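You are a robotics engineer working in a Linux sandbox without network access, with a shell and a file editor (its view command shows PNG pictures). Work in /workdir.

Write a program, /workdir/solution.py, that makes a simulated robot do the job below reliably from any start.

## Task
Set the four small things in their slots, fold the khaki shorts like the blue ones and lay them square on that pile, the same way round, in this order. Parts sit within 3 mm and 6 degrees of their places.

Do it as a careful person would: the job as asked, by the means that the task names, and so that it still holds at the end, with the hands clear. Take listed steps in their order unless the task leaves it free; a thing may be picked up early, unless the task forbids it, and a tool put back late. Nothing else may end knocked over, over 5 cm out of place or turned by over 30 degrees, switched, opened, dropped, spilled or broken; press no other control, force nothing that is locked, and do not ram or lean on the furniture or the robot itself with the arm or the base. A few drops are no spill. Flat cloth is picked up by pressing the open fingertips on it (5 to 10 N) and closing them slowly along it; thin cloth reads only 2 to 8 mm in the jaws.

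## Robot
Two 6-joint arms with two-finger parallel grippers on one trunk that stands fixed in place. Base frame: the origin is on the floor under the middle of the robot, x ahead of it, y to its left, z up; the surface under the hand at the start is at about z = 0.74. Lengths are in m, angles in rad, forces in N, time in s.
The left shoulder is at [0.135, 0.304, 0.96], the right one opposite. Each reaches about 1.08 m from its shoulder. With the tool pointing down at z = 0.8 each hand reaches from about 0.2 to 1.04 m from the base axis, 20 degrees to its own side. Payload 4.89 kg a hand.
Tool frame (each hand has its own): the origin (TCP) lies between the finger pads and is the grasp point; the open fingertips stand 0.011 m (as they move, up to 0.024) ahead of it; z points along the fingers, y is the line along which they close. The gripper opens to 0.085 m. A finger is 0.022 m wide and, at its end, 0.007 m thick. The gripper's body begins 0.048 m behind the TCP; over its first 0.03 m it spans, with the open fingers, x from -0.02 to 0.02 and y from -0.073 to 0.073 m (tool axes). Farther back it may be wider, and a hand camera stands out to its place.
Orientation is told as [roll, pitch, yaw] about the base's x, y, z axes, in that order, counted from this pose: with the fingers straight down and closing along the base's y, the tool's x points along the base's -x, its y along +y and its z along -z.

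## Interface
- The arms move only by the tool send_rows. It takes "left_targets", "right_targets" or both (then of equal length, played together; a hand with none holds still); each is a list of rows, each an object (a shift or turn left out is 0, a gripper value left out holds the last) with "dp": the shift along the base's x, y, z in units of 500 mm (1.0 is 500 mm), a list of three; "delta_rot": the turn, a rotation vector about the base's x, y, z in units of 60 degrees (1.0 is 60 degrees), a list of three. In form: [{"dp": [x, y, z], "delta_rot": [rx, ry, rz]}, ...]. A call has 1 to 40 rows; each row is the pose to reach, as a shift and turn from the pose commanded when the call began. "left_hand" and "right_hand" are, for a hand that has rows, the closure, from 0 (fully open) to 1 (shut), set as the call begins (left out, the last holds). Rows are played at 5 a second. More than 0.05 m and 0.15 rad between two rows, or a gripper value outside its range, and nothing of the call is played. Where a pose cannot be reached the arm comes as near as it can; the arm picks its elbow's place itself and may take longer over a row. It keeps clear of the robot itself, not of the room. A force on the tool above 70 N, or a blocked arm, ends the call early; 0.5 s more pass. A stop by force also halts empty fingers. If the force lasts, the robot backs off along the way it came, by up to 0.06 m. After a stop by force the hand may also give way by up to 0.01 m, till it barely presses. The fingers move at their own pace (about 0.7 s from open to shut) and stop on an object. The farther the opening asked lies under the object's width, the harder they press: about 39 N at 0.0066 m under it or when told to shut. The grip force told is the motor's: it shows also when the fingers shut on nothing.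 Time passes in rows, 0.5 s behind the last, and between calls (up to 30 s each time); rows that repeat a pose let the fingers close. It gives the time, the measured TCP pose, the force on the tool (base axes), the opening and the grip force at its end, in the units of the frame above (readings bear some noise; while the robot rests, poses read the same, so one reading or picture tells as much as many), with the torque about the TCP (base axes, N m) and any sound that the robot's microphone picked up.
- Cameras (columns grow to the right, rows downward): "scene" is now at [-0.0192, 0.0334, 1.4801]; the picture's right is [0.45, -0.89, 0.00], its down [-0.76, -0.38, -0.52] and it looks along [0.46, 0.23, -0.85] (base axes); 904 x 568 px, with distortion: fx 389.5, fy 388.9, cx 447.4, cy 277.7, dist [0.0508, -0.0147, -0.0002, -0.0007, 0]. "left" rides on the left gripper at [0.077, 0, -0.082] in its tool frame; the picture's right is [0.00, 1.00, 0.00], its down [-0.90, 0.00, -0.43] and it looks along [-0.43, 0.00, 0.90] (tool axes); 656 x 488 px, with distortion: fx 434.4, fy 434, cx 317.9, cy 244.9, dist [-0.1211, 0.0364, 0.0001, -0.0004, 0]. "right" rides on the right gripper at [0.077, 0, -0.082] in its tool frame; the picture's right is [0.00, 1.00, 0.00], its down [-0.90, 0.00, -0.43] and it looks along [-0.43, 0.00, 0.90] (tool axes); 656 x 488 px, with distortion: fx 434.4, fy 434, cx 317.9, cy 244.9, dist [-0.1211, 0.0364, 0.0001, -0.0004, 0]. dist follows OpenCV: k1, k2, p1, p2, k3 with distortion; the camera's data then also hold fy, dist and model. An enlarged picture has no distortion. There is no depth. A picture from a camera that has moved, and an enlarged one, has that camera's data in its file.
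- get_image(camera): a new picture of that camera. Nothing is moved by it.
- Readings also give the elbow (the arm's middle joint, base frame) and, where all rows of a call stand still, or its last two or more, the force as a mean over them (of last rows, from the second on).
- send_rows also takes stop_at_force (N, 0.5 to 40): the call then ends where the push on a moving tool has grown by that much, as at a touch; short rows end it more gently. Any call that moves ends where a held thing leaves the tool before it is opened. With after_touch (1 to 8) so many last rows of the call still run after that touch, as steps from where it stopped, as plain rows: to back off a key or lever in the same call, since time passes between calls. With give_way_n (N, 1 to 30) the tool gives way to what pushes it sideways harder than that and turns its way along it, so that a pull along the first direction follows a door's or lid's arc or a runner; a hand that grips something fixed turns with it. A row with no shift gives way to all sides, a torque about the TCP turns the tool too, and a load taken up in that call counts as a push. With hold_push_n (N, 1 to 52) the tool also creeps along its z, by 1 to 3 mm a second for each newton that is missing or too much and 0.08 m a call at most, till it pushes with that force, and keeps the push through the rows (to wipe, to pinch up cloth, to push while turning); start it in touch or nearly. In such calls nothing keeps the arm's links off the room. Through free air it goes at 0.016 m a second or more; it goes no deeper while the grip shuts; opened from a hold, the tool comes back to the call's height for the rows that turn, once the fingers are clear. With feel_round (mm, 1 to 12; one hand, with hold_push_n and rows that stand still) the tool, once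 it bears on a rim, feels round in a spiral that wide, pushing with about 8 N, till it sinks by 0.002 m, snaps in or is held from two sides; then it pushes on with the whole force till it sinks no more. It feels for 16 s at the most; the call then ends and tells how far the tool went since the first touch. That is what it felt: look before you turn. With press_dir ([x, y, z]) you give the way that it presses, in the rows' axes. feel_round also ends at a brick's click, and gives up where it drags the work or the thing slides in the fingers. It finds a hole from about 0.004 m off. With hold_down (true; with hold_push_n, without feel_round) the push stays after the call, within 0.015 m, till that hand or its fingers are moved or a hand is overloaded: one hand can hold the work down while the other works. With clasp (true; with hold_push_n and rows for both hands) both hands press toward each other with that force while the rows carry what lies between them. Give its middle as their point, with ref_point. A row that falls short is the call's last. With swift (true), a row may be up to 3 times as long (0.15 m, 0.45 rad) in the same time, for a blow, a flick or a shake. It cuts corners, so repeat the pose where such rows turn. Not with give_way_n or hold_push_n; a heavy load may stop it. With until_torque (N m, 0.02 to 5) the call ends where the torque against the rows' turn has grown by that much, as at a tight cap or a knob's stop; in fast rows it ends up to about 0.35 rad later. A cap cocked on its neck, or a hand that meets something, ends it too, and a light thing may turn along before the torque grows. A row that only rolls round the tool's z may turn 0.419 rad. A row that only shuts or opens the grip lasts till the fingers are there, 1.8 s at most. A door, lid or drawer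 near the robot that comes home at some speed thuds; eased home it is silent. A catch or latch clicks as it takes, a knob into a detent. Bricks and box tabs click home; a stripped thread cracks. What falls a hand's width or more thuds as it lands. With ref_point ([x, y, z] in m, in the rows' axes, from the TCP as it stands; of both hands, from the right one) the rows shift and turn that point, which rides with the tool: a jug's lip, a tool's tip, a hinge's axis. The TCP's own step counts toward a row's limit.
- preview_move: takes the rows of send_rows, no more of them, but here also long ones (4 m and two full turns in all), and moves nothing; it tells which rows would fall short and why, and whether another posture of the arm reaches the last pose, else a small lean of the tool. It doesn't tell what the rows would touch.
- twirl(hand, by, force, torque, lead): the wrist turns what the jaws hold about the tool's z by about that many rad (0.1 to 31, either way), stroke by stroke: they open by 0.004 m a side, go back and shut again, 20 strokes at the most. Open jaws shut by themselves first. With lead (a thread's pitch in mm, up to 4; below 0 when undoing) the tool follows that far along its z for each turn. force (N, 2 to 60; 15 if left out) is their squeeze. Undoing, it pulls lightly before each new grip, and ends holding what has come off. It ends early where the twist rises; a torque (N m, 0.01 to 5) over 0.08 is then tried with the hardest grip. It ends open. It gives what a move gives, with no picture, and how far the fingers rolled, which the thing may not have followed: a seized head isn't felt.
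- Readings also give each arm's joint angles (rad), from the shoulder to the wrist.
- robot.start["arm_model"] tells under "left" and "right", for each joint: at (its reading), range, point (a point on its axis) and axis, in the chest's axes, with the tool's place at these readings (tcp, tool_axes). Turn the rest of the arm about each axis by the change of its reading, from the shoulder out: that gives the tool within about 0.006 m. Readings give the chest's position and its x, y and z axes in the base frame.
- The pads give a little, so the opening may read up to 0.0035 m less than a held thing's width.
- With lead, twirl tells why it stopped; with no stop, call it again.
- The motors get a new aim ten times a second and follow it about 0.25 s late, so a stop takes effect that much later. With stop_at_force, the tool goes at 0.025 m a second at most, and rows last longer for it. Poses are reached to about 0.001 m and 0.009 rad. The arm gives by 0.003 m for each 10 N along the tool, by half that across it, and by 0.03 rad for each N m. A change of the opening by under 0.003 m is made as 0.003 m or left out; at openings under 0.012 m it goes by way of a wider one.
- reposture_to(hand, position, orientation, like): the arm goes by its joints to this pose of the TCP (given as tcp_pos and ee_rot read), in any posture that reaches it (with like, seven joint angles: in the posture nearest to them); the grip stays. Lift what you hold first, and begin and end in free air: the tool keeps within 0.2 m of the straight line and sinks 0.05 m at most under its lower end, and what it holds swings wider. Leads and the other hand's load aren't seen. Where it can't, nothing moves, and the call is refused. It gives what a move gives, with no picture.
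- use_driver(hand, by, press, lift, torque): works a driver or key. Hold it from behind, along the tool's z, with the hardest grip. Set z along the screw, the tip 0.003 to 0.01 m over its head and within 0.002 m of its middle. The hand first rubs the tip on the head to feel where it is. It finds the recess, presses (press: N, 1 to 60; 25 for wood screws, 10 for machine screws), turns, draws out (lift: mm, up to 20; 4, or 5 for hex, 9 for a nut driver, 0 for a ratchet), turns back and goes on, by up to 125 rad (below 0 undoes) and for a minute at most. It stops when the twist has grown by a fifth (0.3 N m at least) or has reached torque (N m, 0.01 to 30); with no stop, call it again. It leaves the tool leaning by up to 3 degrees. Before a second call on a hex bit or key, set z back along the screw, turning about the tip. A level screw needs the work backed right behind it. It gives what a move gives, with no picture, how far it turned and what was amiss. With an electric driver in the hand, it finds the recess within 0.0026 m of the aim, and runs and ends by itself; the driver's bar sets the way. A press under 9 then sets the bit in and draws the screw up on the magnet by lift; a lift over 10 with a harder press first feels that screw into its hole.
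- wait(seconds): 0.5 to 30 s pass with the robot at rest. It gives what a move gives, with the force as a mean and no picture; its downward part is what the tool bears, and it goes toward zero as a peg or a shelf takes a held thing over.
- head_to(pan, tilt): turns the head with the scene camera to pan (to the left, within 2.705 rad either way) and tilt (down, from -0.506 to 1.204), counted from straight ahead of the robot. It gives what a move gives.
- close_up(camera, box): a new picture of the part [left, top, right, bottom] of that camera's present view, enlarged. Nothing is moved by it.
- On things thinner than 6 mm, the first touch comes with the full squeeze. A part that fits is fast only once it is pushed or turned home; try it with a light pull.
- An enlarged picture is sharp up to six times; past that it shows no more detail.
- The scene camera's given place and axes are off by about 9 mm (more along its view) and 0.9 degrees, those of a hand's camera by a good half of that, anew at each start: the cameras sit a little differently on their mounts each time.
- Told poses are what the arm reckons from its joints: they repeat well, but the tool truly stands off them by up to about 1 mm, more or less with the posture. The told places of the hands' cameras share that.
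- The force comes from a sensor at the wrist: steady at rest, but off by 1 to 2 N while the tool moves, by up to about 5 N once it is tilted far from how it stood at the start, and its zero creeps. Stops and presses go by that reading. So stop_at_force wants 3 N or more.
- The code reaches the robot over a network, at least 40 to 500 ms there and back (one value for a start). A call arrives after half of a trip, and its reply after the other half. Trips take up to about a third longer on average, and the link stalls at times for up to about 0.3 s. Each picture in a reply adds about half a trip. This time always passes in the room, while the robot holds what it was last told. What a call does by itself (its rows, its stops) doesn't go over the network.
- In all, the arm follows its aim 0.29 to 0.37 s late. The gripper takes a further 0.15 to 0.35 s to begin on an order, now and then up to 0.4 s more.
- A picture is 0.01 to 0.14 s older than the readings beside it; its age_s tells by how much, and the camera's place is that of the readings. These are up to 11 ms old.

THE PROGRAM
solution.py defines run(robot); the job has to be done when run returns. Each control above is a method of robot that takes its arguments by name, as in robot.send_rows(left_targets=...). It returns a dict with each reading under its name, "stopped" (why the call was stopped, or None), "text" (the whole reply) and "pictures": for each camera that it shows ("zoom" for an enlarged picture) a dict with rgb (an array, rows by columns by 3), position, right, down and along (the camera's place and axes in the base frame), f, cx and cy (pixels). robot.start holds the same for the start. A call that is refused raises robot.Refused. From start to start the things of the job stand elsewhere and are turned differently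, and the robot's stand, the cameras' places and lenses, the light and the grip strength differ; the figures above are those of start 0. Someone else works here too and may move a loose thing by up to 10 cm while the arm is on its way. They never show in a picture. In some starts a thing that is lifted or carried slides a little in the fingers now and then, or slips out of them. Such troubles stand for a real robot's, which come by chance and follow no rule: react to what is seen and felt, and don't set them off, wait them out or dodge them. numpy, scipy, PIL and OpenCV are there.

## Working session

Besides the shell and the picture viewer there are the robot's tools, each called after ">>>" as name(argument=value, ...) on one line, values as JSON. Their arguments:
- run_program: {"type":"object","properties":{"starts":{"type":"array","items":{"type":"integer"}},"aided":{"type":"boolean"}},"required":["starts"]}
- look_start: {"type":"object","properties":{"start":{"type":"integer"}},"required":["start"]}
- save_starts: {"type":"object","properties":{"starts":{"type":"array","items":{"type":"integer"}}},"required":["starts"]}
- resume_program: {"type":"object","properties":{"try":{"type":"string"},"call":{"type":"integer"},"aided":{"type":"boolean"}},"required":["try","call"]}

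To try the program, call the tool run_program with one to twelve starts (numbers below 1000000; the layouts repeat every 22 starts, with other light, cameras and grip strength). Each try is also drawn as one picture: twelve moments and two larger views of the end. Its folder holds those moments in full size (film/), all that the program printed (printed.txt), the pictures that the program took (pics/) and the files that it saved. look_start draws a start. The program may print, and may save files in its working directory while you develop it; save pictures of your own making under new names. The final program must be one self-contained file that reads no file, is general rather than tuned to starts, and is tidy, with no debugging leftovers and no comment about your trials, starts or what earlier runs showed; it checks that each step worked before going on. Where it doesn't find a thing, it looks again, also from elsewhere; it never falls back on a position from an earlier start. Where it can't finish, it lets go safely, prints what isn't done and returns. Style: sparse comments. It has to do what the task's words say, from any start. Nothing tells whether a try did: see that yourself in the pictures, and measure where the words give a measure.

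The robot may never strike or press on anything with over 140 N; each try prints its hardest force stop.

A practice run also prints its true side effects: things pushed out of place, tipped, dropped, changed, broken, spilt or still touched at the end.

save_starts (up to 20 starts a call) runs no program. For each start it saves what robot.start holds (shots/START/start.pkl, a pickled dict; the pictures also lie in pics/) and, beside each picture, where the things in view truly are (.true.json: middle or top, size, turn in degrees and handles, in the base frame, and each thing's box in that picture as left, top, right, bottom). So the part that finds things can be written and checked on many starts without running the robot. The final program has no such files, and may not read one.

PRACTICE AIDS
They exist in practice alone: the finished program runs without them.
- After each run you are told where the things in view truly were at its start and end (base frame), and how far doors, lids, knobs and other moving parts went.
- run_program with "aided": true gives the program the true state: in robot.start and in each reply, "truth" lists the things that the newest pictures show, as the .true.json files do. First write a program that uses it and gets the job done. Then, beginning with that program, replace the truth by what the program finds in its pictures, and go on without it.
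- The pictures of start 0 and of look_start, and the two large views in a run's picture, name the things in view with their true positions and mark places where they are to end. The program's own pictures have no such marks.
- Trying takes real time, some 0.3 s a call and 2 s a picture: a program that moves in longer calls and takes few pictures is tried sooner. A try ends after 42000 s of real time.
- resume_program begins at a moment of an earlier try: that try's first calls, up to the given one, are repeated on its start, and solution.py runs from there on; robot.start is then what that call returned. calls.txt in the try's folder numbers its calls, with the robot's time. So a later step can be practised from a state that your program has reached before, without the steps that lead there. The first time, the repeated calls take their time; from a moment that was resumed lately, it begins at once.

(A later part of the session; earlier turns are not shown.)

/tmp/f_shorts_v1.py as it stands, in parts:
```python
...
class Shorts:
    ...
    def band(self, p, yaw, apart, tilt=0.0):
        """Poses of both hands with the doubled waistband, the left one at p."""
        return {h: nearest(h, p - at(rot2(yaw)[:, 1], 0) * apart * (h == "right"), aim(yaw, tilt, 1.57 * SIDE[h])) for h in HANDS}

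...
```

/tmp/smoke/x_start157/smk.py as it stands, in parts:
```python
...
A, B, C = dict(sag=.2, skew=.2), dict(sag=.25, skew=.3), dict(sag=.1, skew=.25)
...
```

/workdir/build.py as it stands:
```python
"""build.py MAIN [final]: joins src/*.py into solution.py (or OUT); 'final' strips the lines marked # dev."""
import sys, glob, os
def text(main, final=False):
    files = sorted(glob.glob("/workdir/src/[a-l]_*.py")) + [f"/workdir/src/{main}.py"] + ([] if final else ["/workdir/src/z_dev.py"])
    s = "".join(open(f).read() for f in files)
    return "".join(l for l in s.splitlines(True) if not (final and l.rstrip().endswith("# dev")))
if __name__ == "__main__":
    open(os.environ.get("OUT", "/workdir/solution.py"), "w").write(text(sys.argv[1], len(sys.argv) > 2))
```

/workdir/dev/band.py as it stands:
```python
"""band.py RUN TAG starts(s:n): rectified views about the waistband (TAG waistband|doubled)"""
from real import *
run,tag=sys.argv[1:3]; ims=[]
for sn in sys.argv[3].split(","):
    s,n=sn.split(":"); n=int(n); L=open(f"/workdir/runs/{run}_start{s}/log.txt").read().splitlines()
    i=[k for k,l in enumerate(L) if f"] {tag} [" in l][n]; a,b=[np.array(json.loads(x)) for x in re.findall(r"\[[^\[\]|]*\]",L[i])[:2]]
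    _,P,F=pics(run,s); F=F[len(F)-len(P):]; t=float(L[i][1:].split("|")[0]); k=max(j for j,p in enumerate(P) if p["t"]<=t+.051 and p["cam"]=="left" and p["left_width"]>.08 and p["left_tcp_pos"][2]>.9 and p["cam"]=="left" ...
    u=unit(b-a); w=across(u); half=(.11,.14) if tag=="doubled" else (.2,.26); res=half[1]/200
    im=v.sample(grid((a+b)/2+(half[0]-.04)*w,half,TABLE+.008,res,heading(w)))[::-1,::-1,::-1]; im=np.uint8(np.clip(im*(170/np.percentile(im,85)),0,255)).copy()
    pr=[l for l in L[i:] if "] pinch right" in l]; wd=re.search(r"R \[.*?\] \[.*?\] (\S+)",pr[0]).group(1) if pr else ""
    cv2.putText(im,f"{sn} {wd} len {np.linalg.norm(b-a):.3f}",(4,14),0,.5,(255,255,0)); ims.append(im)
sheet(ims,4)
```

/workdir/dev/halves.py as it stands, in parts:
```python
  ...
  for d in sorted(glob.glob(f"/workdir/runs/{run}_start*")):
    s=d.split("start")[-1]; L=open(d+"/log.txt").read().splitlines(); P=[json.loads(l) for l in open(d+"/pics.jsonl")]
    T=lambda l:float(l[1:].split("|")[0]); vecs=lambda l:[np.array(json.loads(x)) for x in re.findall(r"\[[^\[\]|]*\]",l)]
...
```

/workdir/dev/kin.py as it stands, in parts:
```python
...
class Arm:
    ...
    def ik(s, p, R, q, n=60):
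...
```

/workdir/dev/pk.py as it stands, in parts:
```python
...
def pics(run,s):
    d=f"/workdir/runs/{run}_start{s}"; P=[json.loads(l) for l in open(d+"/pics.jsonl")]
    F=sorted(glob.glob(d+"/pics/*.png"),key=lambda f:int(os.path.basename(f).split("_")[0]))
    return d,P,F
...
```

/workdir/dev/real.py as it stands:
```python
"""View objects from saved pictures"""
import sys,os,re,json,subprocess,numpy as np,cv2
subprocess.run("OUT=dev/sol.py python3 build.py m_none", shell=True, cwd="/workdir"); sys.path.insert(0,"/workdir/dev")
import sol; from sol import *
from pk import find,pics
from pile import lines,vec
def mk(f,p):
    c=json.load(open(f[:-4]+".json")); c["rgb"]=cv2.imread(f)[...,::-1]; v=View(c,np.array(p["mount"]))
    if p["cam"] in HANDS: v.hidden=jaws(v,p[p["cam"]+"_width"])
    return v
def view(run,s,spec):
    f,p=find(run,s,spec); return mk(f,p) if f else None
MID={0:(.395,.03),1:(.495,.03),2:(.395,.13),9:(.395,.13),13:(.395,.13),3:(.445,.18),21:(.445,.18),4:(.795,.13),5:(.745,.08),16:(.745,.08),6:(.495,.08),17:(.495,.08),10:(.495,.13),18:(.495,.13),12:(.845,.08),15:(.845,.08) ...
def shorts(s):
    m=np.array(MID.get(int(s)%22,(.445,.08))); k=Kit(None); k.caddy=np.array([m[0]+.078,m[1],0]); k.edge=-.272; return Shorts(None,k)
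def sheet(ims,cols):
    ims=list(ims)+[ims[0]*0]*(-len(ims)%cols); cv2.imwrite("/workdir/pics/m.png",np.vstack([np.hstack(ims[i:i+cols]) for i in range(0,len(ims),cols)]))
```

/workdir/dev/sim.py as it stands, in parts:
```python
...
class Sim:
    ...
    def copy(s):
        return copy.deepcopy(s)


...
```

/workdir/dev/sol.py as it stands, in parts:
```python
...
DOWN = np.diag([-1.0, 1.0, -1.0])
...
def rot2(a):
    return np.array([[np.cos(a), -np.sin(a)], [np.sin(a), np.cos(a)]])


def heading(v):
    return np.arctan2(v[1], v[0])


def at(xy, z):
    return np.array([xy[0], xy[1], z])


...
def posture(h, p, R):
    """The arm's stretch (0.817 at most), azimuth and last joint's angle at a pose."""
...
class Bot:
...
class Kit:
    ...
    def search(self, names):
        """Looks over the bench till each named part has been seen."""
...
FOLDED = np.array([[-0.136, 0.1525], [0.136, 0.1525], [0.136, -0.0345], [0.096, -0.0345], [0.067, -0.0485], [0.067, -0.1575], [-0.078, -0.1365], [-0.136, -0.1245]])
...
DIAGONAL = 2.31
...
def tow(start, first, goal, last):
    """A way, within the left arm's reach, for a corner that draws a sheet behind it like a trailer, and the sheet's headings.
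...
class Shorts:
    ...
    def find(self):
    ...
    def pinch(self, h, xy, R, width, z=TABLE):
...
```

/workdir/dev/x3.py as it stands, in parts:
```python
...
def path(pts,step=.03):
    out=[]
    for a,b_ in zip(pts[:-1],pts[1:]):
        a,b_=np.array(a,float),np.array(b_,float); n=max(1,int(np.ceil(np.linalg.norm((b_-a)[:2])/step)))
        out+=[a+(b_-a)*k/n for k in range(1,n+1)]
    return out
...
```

View /workdir/pics/m.png

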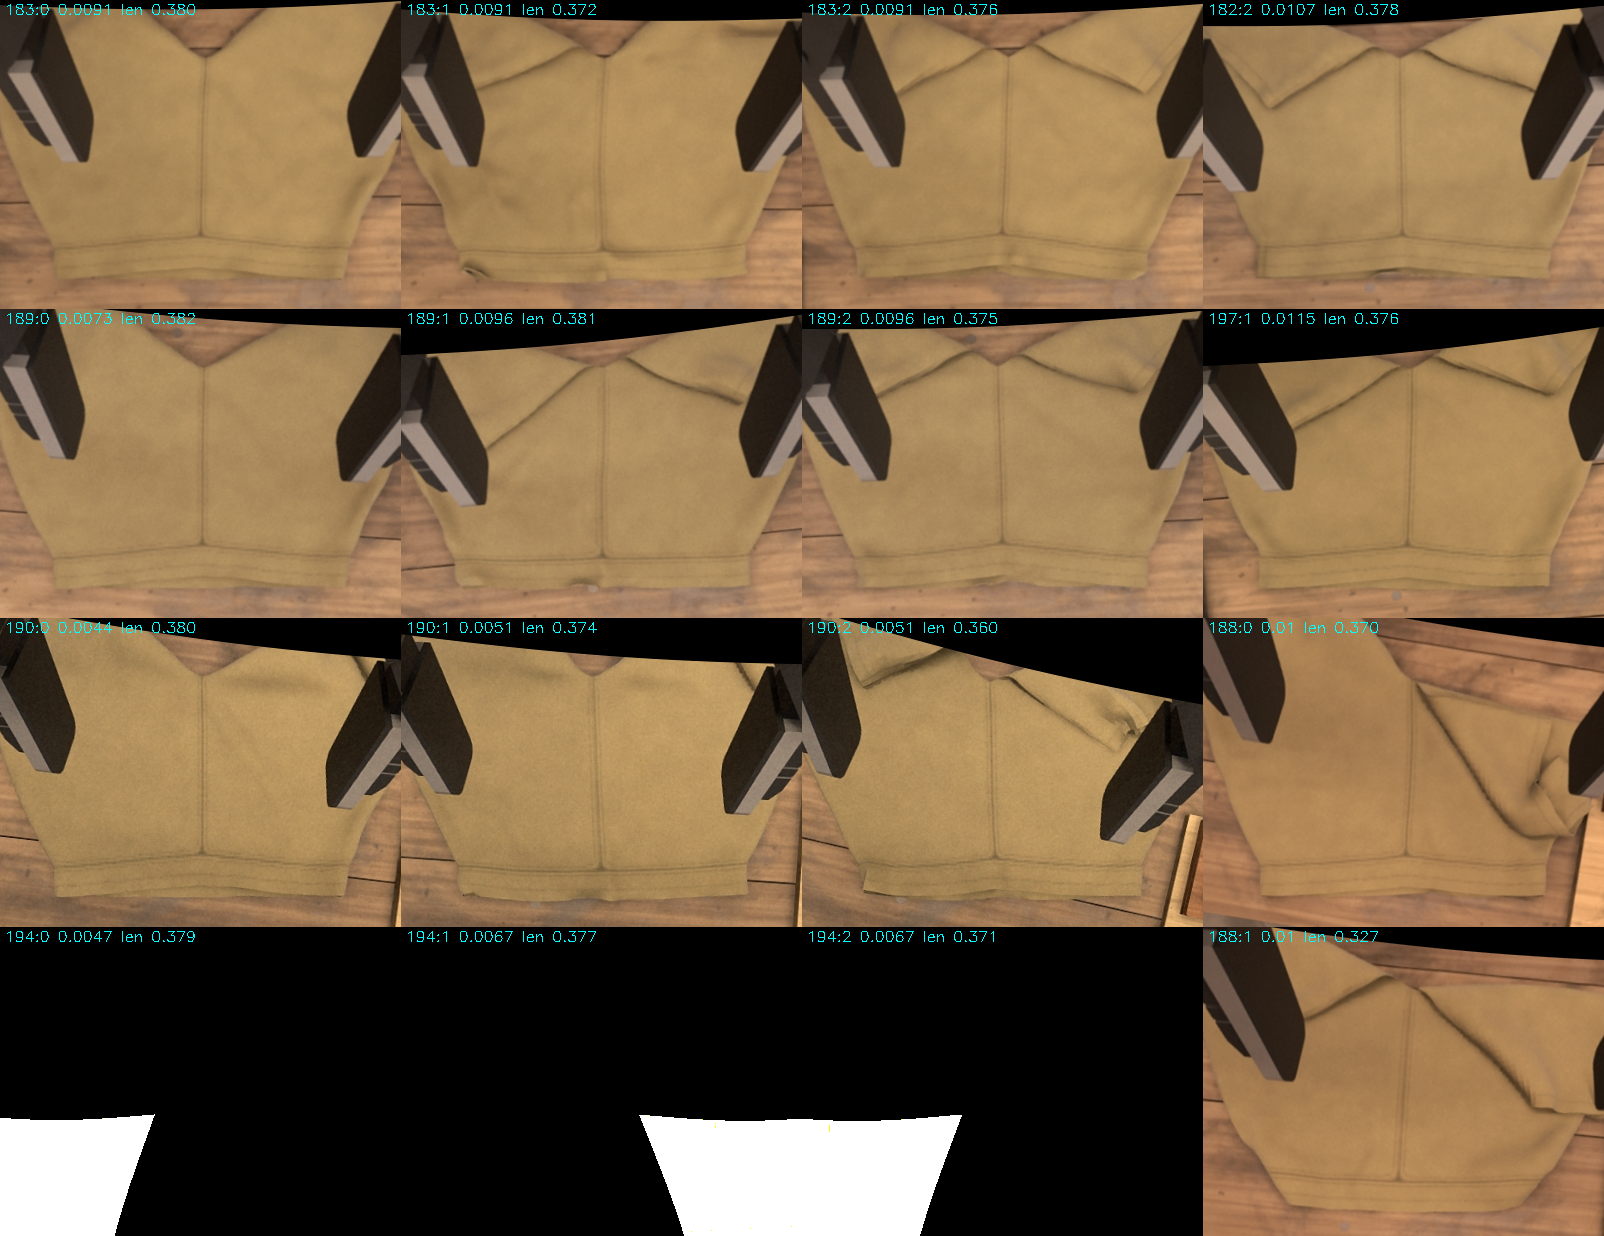

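```bash
cd /workdir/dev
cat > /tmp/q.py <<'EOF'
import sys; sys.path.insert(0,"/workdir/dev")
from real import *
from kin import Arm
for s,ts in (("194",(314,330)),("193",(295,302)),("188",(132,156)),("188",(338,348)),("180",(236,256)),("185",(290,308))):
    d=f"/workdir/runs/021_start{s}"
    for l in open(d+"/pics.jsonl"):
        p=json.loads(l)
        if ts[0]<p["t"]<ts[1]:
            R=Rot.from_euler("xyz",p["left_ee_rot"]).as_matrix()@DOWN; q=np.array(p["left_tcp_pos"]); A=Arm("left")
            st,az,w=posture("left",q,R); j,e=A.ik(q,R,[-az,.5,1.,1.5,1.57,w],200)
            print(s,round(p["t"],1),p["cam"],q.round(3),R[:,2].round(2),np.round([st,az,w],3),j.round(2),round(e,4))
    print(*[l[:60]+" ... "+l[l.find("| L"):][:28] for l in open(d+"/log.txt") if ("ASTRAY" in l or "STOPPED" in l) and ts[0]<float(l[1:].split("|")[0])<ts[1]][:4],sep="\n")
EOF
python3 /tmp/q.py
```

```text
194 314.8 left [0.441 1.148 0.808] [ 0.33 -0.46 -0.83] [ 0.794  1.377 -0.832] [-1.38  1.23  0.47  1.27  1.14 -0.83] 0.0
194 321.5 left [0.574 0.986 1.093] [-0.39  0.17 -0.9 ] [ 0.783  0.88  -1.277] [-0.88  0.81  0.58  1.26  1.99 -1.28] 0.0
[318.3|6039] ASTRAY 7 8 0.0053 s end (1 is at the shoulder); ... | L [0.423, 1.169, 0.873] [1
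[319.4|6043] ASTRAY 1 1 0.0247 s end (1 is at the shoulder); ... | L [0.422, 1.169, 0.877] [1
[325.4|6059] ASTRAY 6 8 0.0037 s end (1 is at the shoulder); ... | L [0.588, 0.979, 1.153] [-
[326.5|6062] ASTRAY 1 2 0.0238 s end (1 is at the shoulder); ... | L [0.587, 0.978, 1.155] [-
193 296.0 left [0.598 0.916 1.088] [-0.37  0.21 -0.9 ] [ 0.749  0.791 -1.275] [-0.79  0.68  0.82  1.38  2.   -1.28] 0.0
[298.6|5522] ASTRAY 8 8 0.0094 s end (1 is at the shoulder); ... | L [0.623, 0.902, 1.197] [-
188 141.1 left [0.828 0.496 1.111] [-0.1   0.4  -0.91] [ 0.777  0.145 -1.276] [-0.14  0.76  0.63  1.35  1.99 -1.28] 0.0
188 143.6 left [ 0.74  -0.182  1.11 ] [ 0.48 -0.02 -0.88] [ 0.787 -0.649 -2.493] [ 0.65  0.89  0.54  1.85  1.85 -2.49] 0.0
[145.7|417] ASTRAY 3 8 0.0072 s end (1 is at the shoulder);  ... | L [0.765, -0.183, 1.028] [
[146.9|420] ASTRAY 1 5 0.0213 s end (1 is at the shoulder);  ... | L [0.766, -0.181, 1.021] [
[148.0|424] ASTRAY 1 5 0.011 s end (1 is at the shoulder); s ... | L [0.768, -0.181, 1.008] [
[149.1|427] ASTRAY 1 4 0.0316 s end (1 is at the shoulder);  ... | L [0.769, -0.181, 1.003] [
188 339.2 left [0.753 0.42  1.11 ] [-0.27  0.   -0.96] [ 0.769  0.176 -0.169] [-0.18  0.68  0.69  1.1   1.62 -0.17] 0.0
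[343.5|6840] ASTRAY 6 8 0.0063 s end (1 is at the shoulder); ... | L [0.763, 0.42, 1.178] [-0
[344.6|6843] ASTRAY 1 2 0.0215 s end (1 is at the shoulder); ... | L [0.763, 0.42, 1.18] [-0.
[345.7|6846] ASTRAY 1 1 0.0498 s end (1 is at the shoulder); ... | L [0.762, 0.42, 1.182] [-0
[345.7|6846] STOPPED out of reach | L [0.762, 0.42, 1.182] [ ... | L [0.762, 0.42, 1.182] [-0
180 236.4 left [0.825 0.186 0.874] [ 0.06 -0.   -1.  ] [ 0.692 -0.129  0.038] [0.13 0.82 1.12 1.99 1.57 0.04] 0.0
180 246.0 left [0.81  0.552 1.113] [-0.2   0.38 -0.9 ] [ 0.789  0.22  -1.283] [-0.22  0.81  0.53  1.21  1.99 -1.28] 0.0001
180 248.7 left [ 0.712 -0.151  1.113] [ 0.43  0.02 -0.9 ] [ 0.769 -0.641 -2.502] [ 0.64  0.78  0.69  1.83  1.85 -2.5 ] 0.0
[251.3|806] ASTRAY 5 8 0.0028 s end (1 is at the shoulder);  ... | L [0.774, -0.131, 0.982] [
[252.9|811] ASTRAY 1 3 0.0064 s end (1 is at the shoulder);  ... | L [0.785, -0.127, 0.96] [-
185 301.7 left [0.45  0.985 1.104] [-0.15  0.39 -0.91] [ 0.624  1.048 -2.573] [-1.05  0.33  1.4   2.01  1.9  -2.57] 0.0
185 304.3 left [0.702 0.193 1.093] [ 0.39  0.18 -0.9 ] [ 0.595 -0.238 -2.519] [ 0.24  0.29  1.51  2.15  1.84 -2.52] 0.0
[295.7|5317] ASTRAY 13 13 0.0287 ]] head pan, tilt: [0.0, 0. ... | L [0.941, 0.181, 0.865] [-
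[301.7|5338] ASTRAY 9 9 0.0292 ]] head pan, tilt: [0.0, 0.34 ... | L [0.45, 0.985, 1.104] [0.
```

```bash
cd /workdir/dev; awk -F'[[|]' '$2>596 && $2<645' ../runs/021_start190/log.txt | cut -c1-210; echo; awk -F'[[|]' '$2>325 && $2<345' ../runs/021_start182/log.txt | cut -c1-200; python3 - <<'EOF'
import json
for l in open("/workdir/runs/021_start190/pics.jsonl"):
    p=json.loads(l)
    if 500<p["t"]<645:
        c=[(t["name"][:5],t["centre"][:2]) for t in p["truth"] or [] if "caddy" in t["name"] or "board" in t["name"]]
        if c and (p["t"]>590 or p["t"]<525): print(round(p["t"],1),p["cam"],c)
EOF
```

```text
[609.6|11142] laid 0.4362 0.5958 | L [0.739, 0.892, 0.93] [-0.2, -0.6, 1.0] 0.0598 R [0.451, 0.094, 1.05] [3.0, -1.6, -1.3] 0.0609 
[611.3|11148] waistband [0.4423, 0.7264] [0.5232, 0.3751] 0.0052 0.106 | L [0.537, 0.596, 1.11] [0.7, 1.0, -0.3] 0.0847 R [0.451, 0.094, 1.051] [2.0, -1.6, -1.0] 0.0609 
[611.3|11148] face True 0.0099 | L [0.537, 0.596, 1.11] [0.7, 1.0, -0.3] 0.0847 R [0.451, 0.094, 1.051] [2.0, -1.6, -1.0] 0.0609 
[616.0|11192] touch left | L [0.474, 0.734, 0.766] [-0.4, 0.7, 2.7] 0.0439 R [0.451, 0.094, 1.051] [2.3, -2.0, -1.0] 0.0609 stopped in row 1 (left hand): the force on the tool changed by as much as was asked; t
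[618.2|11251] pinch left | L [0.474, 0.734, 0.768] [1.6, -0.5, 7.9] 0.0041 R [0.45, 0.094, 1.051] [2.5, -2.1, -1.2] 0.0609 
[622.1|11354] halved | L [0.54, 0.399, 0.778] [1.4, 1.7, 0.9] 0.0041 R [0.451, 0.094, 1.051] [2.3, -2.4, -0.6] 0.0609 
[627.8|11461] doubled [0.4792, 0.5334] [0.5258, 0.3507] [0.4827, 0.5508] [0.5232, 0.3751] | L [0.632, 0.487, 1.01] [0.7, 0.9, -0.8] 0.0853 R [0.451, 0.094, 1.051] [2.6, -2.1, 0.1] 0.0609 
[633.6|11535] touch right | L [0.474, 0.637, 0.997] [0.2, 0.6, -0.4] 0.0853 R [0.536, 0.379, 0.766] [0.7, -0.9, 1.6] 0.0476 stopped in row 1 (right hand): the force on the tool changed by as much as was asked; 
[636.5|11653] pinch right | L [0.474, 0.637, 0.997] [0.1, 0.7, -0.2] 0.0853 R [0.537, 0.38, 0.77] [-0.6, -0.4, 8.1] 0.0051 
[640.9|11845] touch left | L [0.5, 0.52, 0.766] [0.0, 0.1, -0.2] 0.0479 R [0.537, 0.38, 0.776] [0.7, -0.4, 0.1] 0.0048 stopped in row 1 (left hand): the force on the tool changed by as much as was asked; the c
[643.5|11973] pinch left | L [0.501, 0.52, 0.77] [0.8, -0.3, 7.8] 0.0105 R [0.536, 0.38, 0.776] [0.2, -1.0, -0.3] 0.0048 

[329.0|6402] swapped right | L [0.518, 0.26, 1.076] [3.6, -3.2, -1.3] 0.0847 R [0.62, 0.0, 1.64] [0.5, -2.3, -0.3] 0.0022 
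[332.8|6499] tip left [0.7551, 0.0169, 0.99] 1.035 | L [0.461, 0.095, 1.065] [4.7, -1.5, -0.6] 0.0847 R [0.619, 0.0, 1.64] [0.2, -2.5, -0.3] 0.0022 
[335.4|6548] STOPPED stopped in row 6 (left hand): the arm was blocked; the commanded pose is now the measured one | L [0.744, 0.026, 0.93] [3.8, -3.6, -1.6] 0.0847 R [0.62, 0.001, 1.64] [0.8, -1.9, 0
[338.0|6600] took left 1.57 | L [0.744, 0.026, 0.93] [3.5, -4.0, -1.5] 0.0 R [0.62, 0.0, 1.64] [0.6, -2.4, 0.3] 0.0022 
[344.3|6733] tip left [0.64, 0.0695, 1.01] 0.99 | L [0.461, 0.093, 1.023] [4.5, -1.3, -0.6] 0.0851 R [0.62, 0.0, 1.64] [0.6, -2.0, 0.6] 0.0022 
500.7 right [('slott', [0.573, 0.23])]
521.5 left [('small', [0.495, 0.23]), ('slott', [0.573, 0.23])]
591.6 right [('slott', [0.573, 0.23]), ('small', [0.495, 0.23])]
611.3 left [('small', [0.495, 0.23]), ('slott', [0.573, 0.23])]
616.0 left [('small', [0.495, 0.23]), ('slott', [0.573, 0.23])]
622.1 left [('slott', [0.573, 0.23]), ('small', [0.495, 0.23])]
627.8 left [('small', [0.496, 0.21]), ('slott', [0.574, 0.203])]
633.6 right [('small', [0.496, 0.21]), ('slott', [0.574, 0.203])]
640.9 left [('small', [0.496, 0.21]), ('slott', [0.574, 0.203])]
```

```bash
cd /workdir/dev; cat > tips.py <<'EOF'
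from real import *
import glob,collections
rows=[]
for run in sys.argv[1].split(","):
  for d in sorted(glob.glob(f"/workdir/runs/{run}_start*")):
    s=d.split("start")[-1]; L=open(d+"/log.txt").read().splitlines(); top=shorts(s).top
    for i,l in enumerate(L):
        m=re.search(r"\] tip (\w+) (\[.*?\]|None)",l)
        if not m: continue
        h=m.group(1)
        if m.group(2)=="None": rows.append((run,s,h,None)); continue
        tip=np.array(json.loads(m.group(2))); tk=next((k for k in L[i:i+6] if "] took" in k),None)
        if not tk: continue
        w=float(re.search(("L" if h=="left" else "R")+r" \[.*?\] \[.*?\] (\S+)",tk.split("|",2)[2]).group(1)); rows.append((run,s,h,(tip-at(top,0)).round(3),float(tk.split("took")[1].split()[1]),w))
ok=[r for r in rows if r[3] is not None and r[5]>.0014]; print(len(rows),"tips",len(ok),"ok; None:",collections.Counter(r[1] for r in rows if r[3] is None))
T=np.array([r[3] for r in ok]); print("ok pct",np.percentile(T,[0,5,25,50,75,95,100],axis=0).round(3).T.tolist(),collections.Counter(r[4] for r in ok))
for r in rows:
    if r[3] is not None and r[5]<=.0014: print(*r)
EOF
python3 tips.py 020,021; grep -h "spread" ../runs/021*/log.txt | sed 's/| L.*//; s/.*spread//' | tr '\n' ';'
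```

```text
104 tips 100 ok; None: Counter()
ok pct [[-0.121, -0.062, -0.012, 0.01, 0.052, 0.098, 0.128], [-0.097, -0.076, -0.047, -0.015, 0.05, 0.082, 0.094], [0.985, 1.0, 1.005, 1.022, 1.206, 1.265, 1.4]] Counter({1.57: 82, 1.43: 18})
021 180 left [ 0.057 -0.056  1.205] 1.57 0.0
021 182 left [0.135 0.017 0.99 ] 1.57 0.0
021 183 right [0.117 0.004 1.215] 1.57 0.0007
021 184 left [-0.05   0.066  1.06 ] 1.57 0.0
 0.633 0.405 -0.0383 0.4146 ; 0.5885 0.13 0.1004 0.3911 ; 0.636 0.355 -0.0364 0.4074 ; 0.6213 0.145 -0.0951 0.4443 ; 0.6226 0.295 0.0609 0.4541 ; 0.6543 0.39 0.001 0.4282 ; 0.6343 0.37 -0.0237 0.421 ; 0.6375 0.195 0.0014 0.2413 ; 0.6402 0.34 -0.0115 0.4282 ; 0.6375 0.4 0.0234 0.4322 ; 0.6091 0.33 -0.0066 0.4238 ; 0.6258 0.34 0.0408 0.4062 ; 0.6426 0.415 -0.0034 0.4695 ; 0.6236 0.37 -0.0296 0.4218 ; 0.5959 0.32 -0.0473 0.443 ; 0.6432 0.41 -0.0095 0.4507 ; 0.5879 0.345 0.03 0.423 ; 0.5938 0.205 0.039 0.2824 ; 0.637 0.335 -0.0005 0.4041 ; 0.6215 0.31 0.0347 0.4059 ; 0.6258 0.415 -0.0244 0.4054 ; 0.6448 0.37 -0.0216 0.3871 ; 0.6267 0.32 -0.0219 0.4183 ; 0.6321 0.425 -0.0109 0.4343 ; 0.641 0.31 -0.1043 0.464 ; 0.6624 0.4 -0.0144 0.4386 ; 0.6167 0.365 -0.0069 0.401 ; 0.6544 0.42 0.0127 0.4522 ; 0.6362 0.4 -0.0145 0.4496 ; 0.6393 0.415 -0.0104 0.4524 ; 0.6212 0.31 -0.0268 0.4341 ; 0.6332 0.42 -0.0368 0.4428 ; 0.6314 0.34 -0.0344 0.4299 ;
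```

```bash
cd /workdir/dev; awk -F'[[|]' '$2>383' ../runs/021_start197/log.txt | python3 -c "
import sys,re
for l in sys.stdin:
    m=re.match(r'\[([\d.]+)\|\d+\] (.*?) \| L \[.*?\] \[.*?\] (\S+) R \[.*?\] \[.*?\] (\S+)',l)
    if m: print(m.group(1),m.group(2)[:60],m.group(3),m.group(4),end=' ; ')
"; python3 tips.py 021 | head -0; grep -c "tip .* None" ../runs/021*/log.txt | grep -v ":0"
```

```text
389.5 touch right 0.0852 0.0605 ; 393.2 pinch right 0.0852 0.0096 ; 400.1 hoisted right 0.0852 0.0067 ; 404.1 tip left [0.719, -0.002, 1.4] 1.41 0.0852 0.0067 ; 413.1 took left 1.57 0.0036 0.0067 ; 420.6 swapped left 0.0036 0.0852 ; 424.2 tip right [0.6128, 0.011, 1.215] 1.13 0.0041 0.0852 ; 433.2 took right 1.57 0.0041 0.0029 ; 440.8 swapped right 0.0852 0.0031 ; 444.2 tip left [0.6301, 0.0498, 1.0] 0.97 0.0852 0.0031 ; 453.3 took left 1.57 0.0425 0.0031 ; 460.4 tip left [0.6239, 0.0547, 1.0] 1.0 0.0852 0.0031 ; 469.3 took left 1.43 0.0389 0.0031 ; 475.8 tip left [0.6233, 0.0534, 1.0] 1.0 0.0852 0.0031 ; 484.8 took left 1.43 0.0355 0.0031 ; 491.7 tip left [0.6249, 0.0542, 1.0] 1.0 0.0847 0.0031 ; 500.8 took left 1.43 0.0348 0.0031 ; 507.8 tip left [0.6253, 0.0519, 1.0] 1.0 0.0847 0.0031 ; 516.8 took left 1.43 0.0348 0.0031 ; 519.5 TROUBLE the hanging corner couldn't be caught 0.0852 0.0031 ; 530.9 hoisted right 0.0852 0.0031 ; 534.3 tip left [0.6247, 0.0554, 1.0] 0.97 0.0852 0.0031 ; 543.3 took left 1.43 0.0377 0.0031 ; 550.0 tip left [0.6255, 0.052, 1.0] 1.0 0.0852 0.0031 ; 559.1 took left 1.43 0.0377 0.0031 ; 565.6 tip left [0.6239, 0.0524, 1.0] 1.0 0.0852 0.0031 ; 572.3 took left 1.43 0.0108 0.0031 ; Exception ignored on flushing sys.stdout:
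BrokenPipeError: [Errno 32] Broken pipe
```

```bash
cd /workdir/dev; python3 pk.py 021 4 400 'took_left:-1:5,took_left:0:5,took_left:0:6,took_left:0:9' 197; awk '$2>438 && $2<462' ../runs/021_start197/calls.txt | tr '\n' ';'; echo; grep -E "tip|took" ../runs/021_start197/log.txt | sed 's/|.*\] t/ t/; s/| L.*//' | head -12 | tr '\n' ';'; grep -E "took left" ../runs/021_start197/log.txt | sed -n 5,7p | cut -c1-200
```

```text
300 440.8 s send_rows;301 440.9 s get_image;302 442.2 s send_rows;303 442.3 s get_image;304 442.4 s get_image;305 442.6 s get_image;306 444.2 s send_rows;307 444.3 s get_image;308 444.5 s get_image;309 444.6 s get_image;310 444.9 s preview_move;311 447.0 s send_rows;312 453.3 s send_rows;313 453.4 s get_image;314 456.0 s send_rows;315 458.0 s send_rows;316 458.1 s get_image;317 458.2 s get_image;318 458.3 s get_image;319 460.4 s send_rows;320 460.5 s get_image;321 460.6 s get_image;322 460.7 s get_image;323 461.0 s preview_move;324 461.1 s preview_move;
[178.1 tip left [0.6711, -0.0678, 1.22] 1.225 ;[187.0 took left 1.57 ;[198.5 tip right [0.66, -0.0472, 1.01] 0.99 ;[204.4 took right 1.57 ;[248.7 tip right [0.6033, -0.0851, 1.02] 0.98 ;[256.1 took right 1.43 ;[267.9 tip left [0.532, 0.0034, 1.015] 0.97 ;[277.8 took left 1.43 ;[404.1 tip left [0.719, -0.002, 1.4] 1.41 ;[413.1 took left 1.57 ;[424.2 tip right [0.6128, 0.011, 1.215] 1.13 ;[433.2 took right 1.57 ;[469.3|9342] took left 1.43 | L [0.624, 0.055, 1.0] [-0.4, -1.7, -2.9] 0.0389 R [0.62, -0.0, 1.634] [-0.4, 1.9, -3.2] 0.0031 
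[484.8|9723] took left 1.43 | L [0.622, 0.054, 1.0] [0.4, -1.6, -2.9] 0.0355 R [0.62, -0.001, 1.635] [-0.6, 2.0, -2.9] 0.0031 
[500.8|10077] took left 1.43 | L [0.624, 0.055, 1.0] [0.1, -2.0, -2.4] 0.0348 R [0.62, 0.0, 1.634] [-0.6, 2.0, -2.6] 0.0031 
```

View /workdir/pics/m.png

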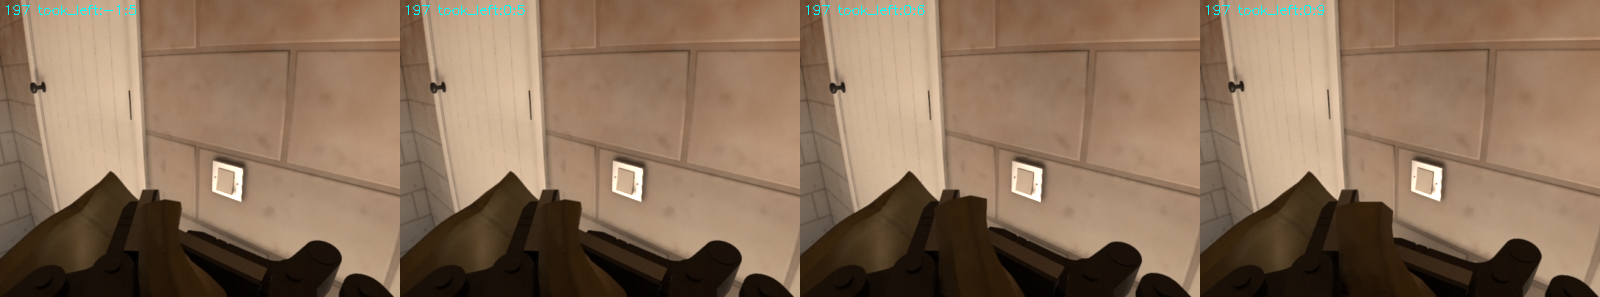

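```bash
cd /workdir/dev
cat > fit_tow.py <<'EOF'
from tows import *
R=[r for r in rows(["020","021"]) if r["end"] is not None and (r["run"],r["s"]) not in (("020","178"),("020","180"),("020","181"))]
for r in R:
    r["path"]=tow(r["start"],r["yaw"]+DIAGONAL,r["goal"],r["pile"][2]+DIAGONAL+(.02 if r["run"]>"020" else 0))[0]
import pickle; pickle.dump(R,open("/tmp/tows.pkl","wb"))
def model(r,D,Lh,limp,dy):
    a=r["yaw"]+D+dy*r["ferry"]
    for d in np.diff(r["path"],axis=0):
        k=heading(d)-a; k=heading(rot2(k)[:,0]); a+=np.linalg.norm(d)*np.sin(k)/np.interp(abs(k),[.1,.5],[1,limp])/Lh
    return a-D
def res(p): return np.array([heading(rot2(r["end"][2]-model(r,*p))[:,0]) for r in R])
for fix in ({2:1,3:0},{2:.5,3:0},{3:0},{2:1}):
    free=[i for i in range(4) if i not in fix]; x0=np.array([2.35,.25,.8,0.])
    def full(x):
        p=x0.copy(); p[free]=x
        for i,v in fix.items(): p[i]=v
        return p
    f=least_squares(lambda x:res(full(x)),x0[free],x_scale=.1); print(full(f.x).round(3),"sd %.3f"%f.fun.std(),(100*f.fun).round().astype(int).tolist())
print([r["s"]+"F"*r["ferry"] for r in R])
# where the pack's K corner ends relative to the goal, in the pile's frame
print([(1000*(r["end"][:2]+rot2(r["end"][2])@FOLDED[0]-r["goal"])@rot2(r["pile"][2])).round().astype(int).tolist() for r in R])
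EOF
python3 fit_tow.py; awk '$2>296 && $2<323' ../runs/021_start194/calls.txt | tr '\n' ';'; grep -E "calibrated|edge |\] pile|\] pack \[|pinch left|drawn" ../runs/021_start194/log.txt | head -12 | cut -c1-190
```

```text
[2.338 0.141 1.    0.   ] sd 0.052 [-1, 7, -4, 4, 4, 1, 1, 11, -9, -6, -6, -1, -7, 2, 5, -1]
[2.357 0.237 0.5   0.   ] sd 0.053 [0, 7, -3, 2, 6, 0, 0, 10, -7, -5, -7, -2, -8, 4, 5, -2]
[2.342 0.151 0.906 0.   ] sd 0.052 [0, 7, -4, 3, 4, 0, 0, 11, -9, -5, -6, -1, -7, 3, 5, -1]
[2.353 0.165 1.    1.887] sd 0.042 [1, 8, -2, 4, 4, -3, 1, 0, -7, -4, -5, 0, -6, 2, 6, -1]
['176', '177', '179', '186', '188F', '191F', '195', '180F', '181F', '183', '184', '185', '189', '190F', '193', '194']
[[-26, 32], [-26, 27], [-15, 24], [-22, 28], [-23, 28], [-27, 23], [-24, 27], [-31, 26], [-26, 29], [-19, 30], [-25, 26], [-27, 32], [-20, 28], [-34, 38], [-26, 23], [-24, 27]]
185 297.8 s send_rows;186 298.0 s get_image;187 302.1 s send_rows;188 304.3 s send_rows;189 304.5 s get_image;190 307.9 s send_rows;191 314.8 s send_rows;192 315.1 s get_image;193 318.3 s send_rows;194 319.4 s send_rows;195 321.5 s send_rows;196 321.7 s get_image;[16.0|44] calibrated left [-0.0017, 0.0037, -0.0061, 0.0037, 0.0069, -0.0013] [0.5723, 0.1302, 0.0003] 0.0001 4 | L [0.445, 0.124, 1.06] [-0.8, 0.2, -0.5] 0.0853 R [0.42, -0.6, 1.13] [0.4, 0
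[16.0|47] edge -0.272 | L [0.445, 0.124, 1.06] [-0.8, 0.2, -0.5] 0.0853 R [0.42, -0.6, 1.13] [0.4, 0.0, -0.3] 0.0853 
[28.5|77] calibrated right [0.0009, 0.0054, -0.0069, -0.0081, 0.0033, 0.0038] [0.5728, 0.1302, 0.0004] 0.0001 4 | L [0.42, 0.601, 1.13] [0.1, 0.0, 0.0] 0.0853 R [0.46, 0.147, 1.06] [-0.3, -0
[234.5|3257] pinch left | L [0.581, 0.743, 0.77] [2.4, -1.1, 7.9] 0.0032 R [0.45, 0.04, 1.05] [0.6, -0.2, -0.7] 0.0605 
[262.6|4101] pinch left | L [0.544, 0.528, 0.769] [2.2, 1.3, 7.9] 0.0065 R [0.552, 0.377, 0.774] [0.4, 0.1, 0.2] 0.0045 
[295.0|5167] pile [0.5448, 0.999, -0.1218] 0.003 0.0695 True | L [0.547, 0.979, 1.133] [-0.7, -0.7, -0.4] 0.0853 R [0.42, -0.599, 1.132] [0.4, -0.3, -0.1] 0.0853 
[297.8|5176] pack [0.8223, 0.2474, -0.8284] 0.0043 [0.0092, -0.0205] 0.0055 -0.0189 0.0023 True | L [0.787, 0.237, 1.093] [0.6, 0.4, 0.3] 0.0853 R [0.42, -0.601, 1.131] [0.8, -0.2, -0.5] 0.0
[307.9|5456] pinch left | L [0.841, 0.43, 0.772] [1.4, -3.1, 9.2] 0.0073 R [0.42, -0.6, 1.132] [0.6, 0.1, 0.1] 0.0853 
[314.8|5883] drawn [0.4504, 1.1359] 0.0198 | L [0.441, 1.148, 0.808] [3.1, -1.5, 0.0] 0.0065 R [0.42, -0.6, 1.132] [0.6, 0.0, 0.1] 0.0853 
[321.5|6050] pack [0.5386, 0.9931, -0.1669] 0.0048 [-0.0032, -0.0186] 0.001 -0.016 0.0 False | L [0.574, 0.986, 1.093] [-0.2, 0.3, -0.6] 0.0853 R [0.42, -0.6, 1.132] [0.5, -0.1, 0.1] 0.0853 
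[340.7|6367] pinch left | L [0.531, 1.013, 0.805] [0.6, 0.2, 8.0] 0.0035 R [0.42, -0.6, 1.132] [0.3, 0.3, -0.2] 0.0853 
[415.8|8176] pinch left | L [0.562, 0.37, 0.767] [1.5, 1.9, 7.7] 0.0067 R [0.45, 0.04, 1.052] [0.0, 0.6, -0.4] 0.0595 
```

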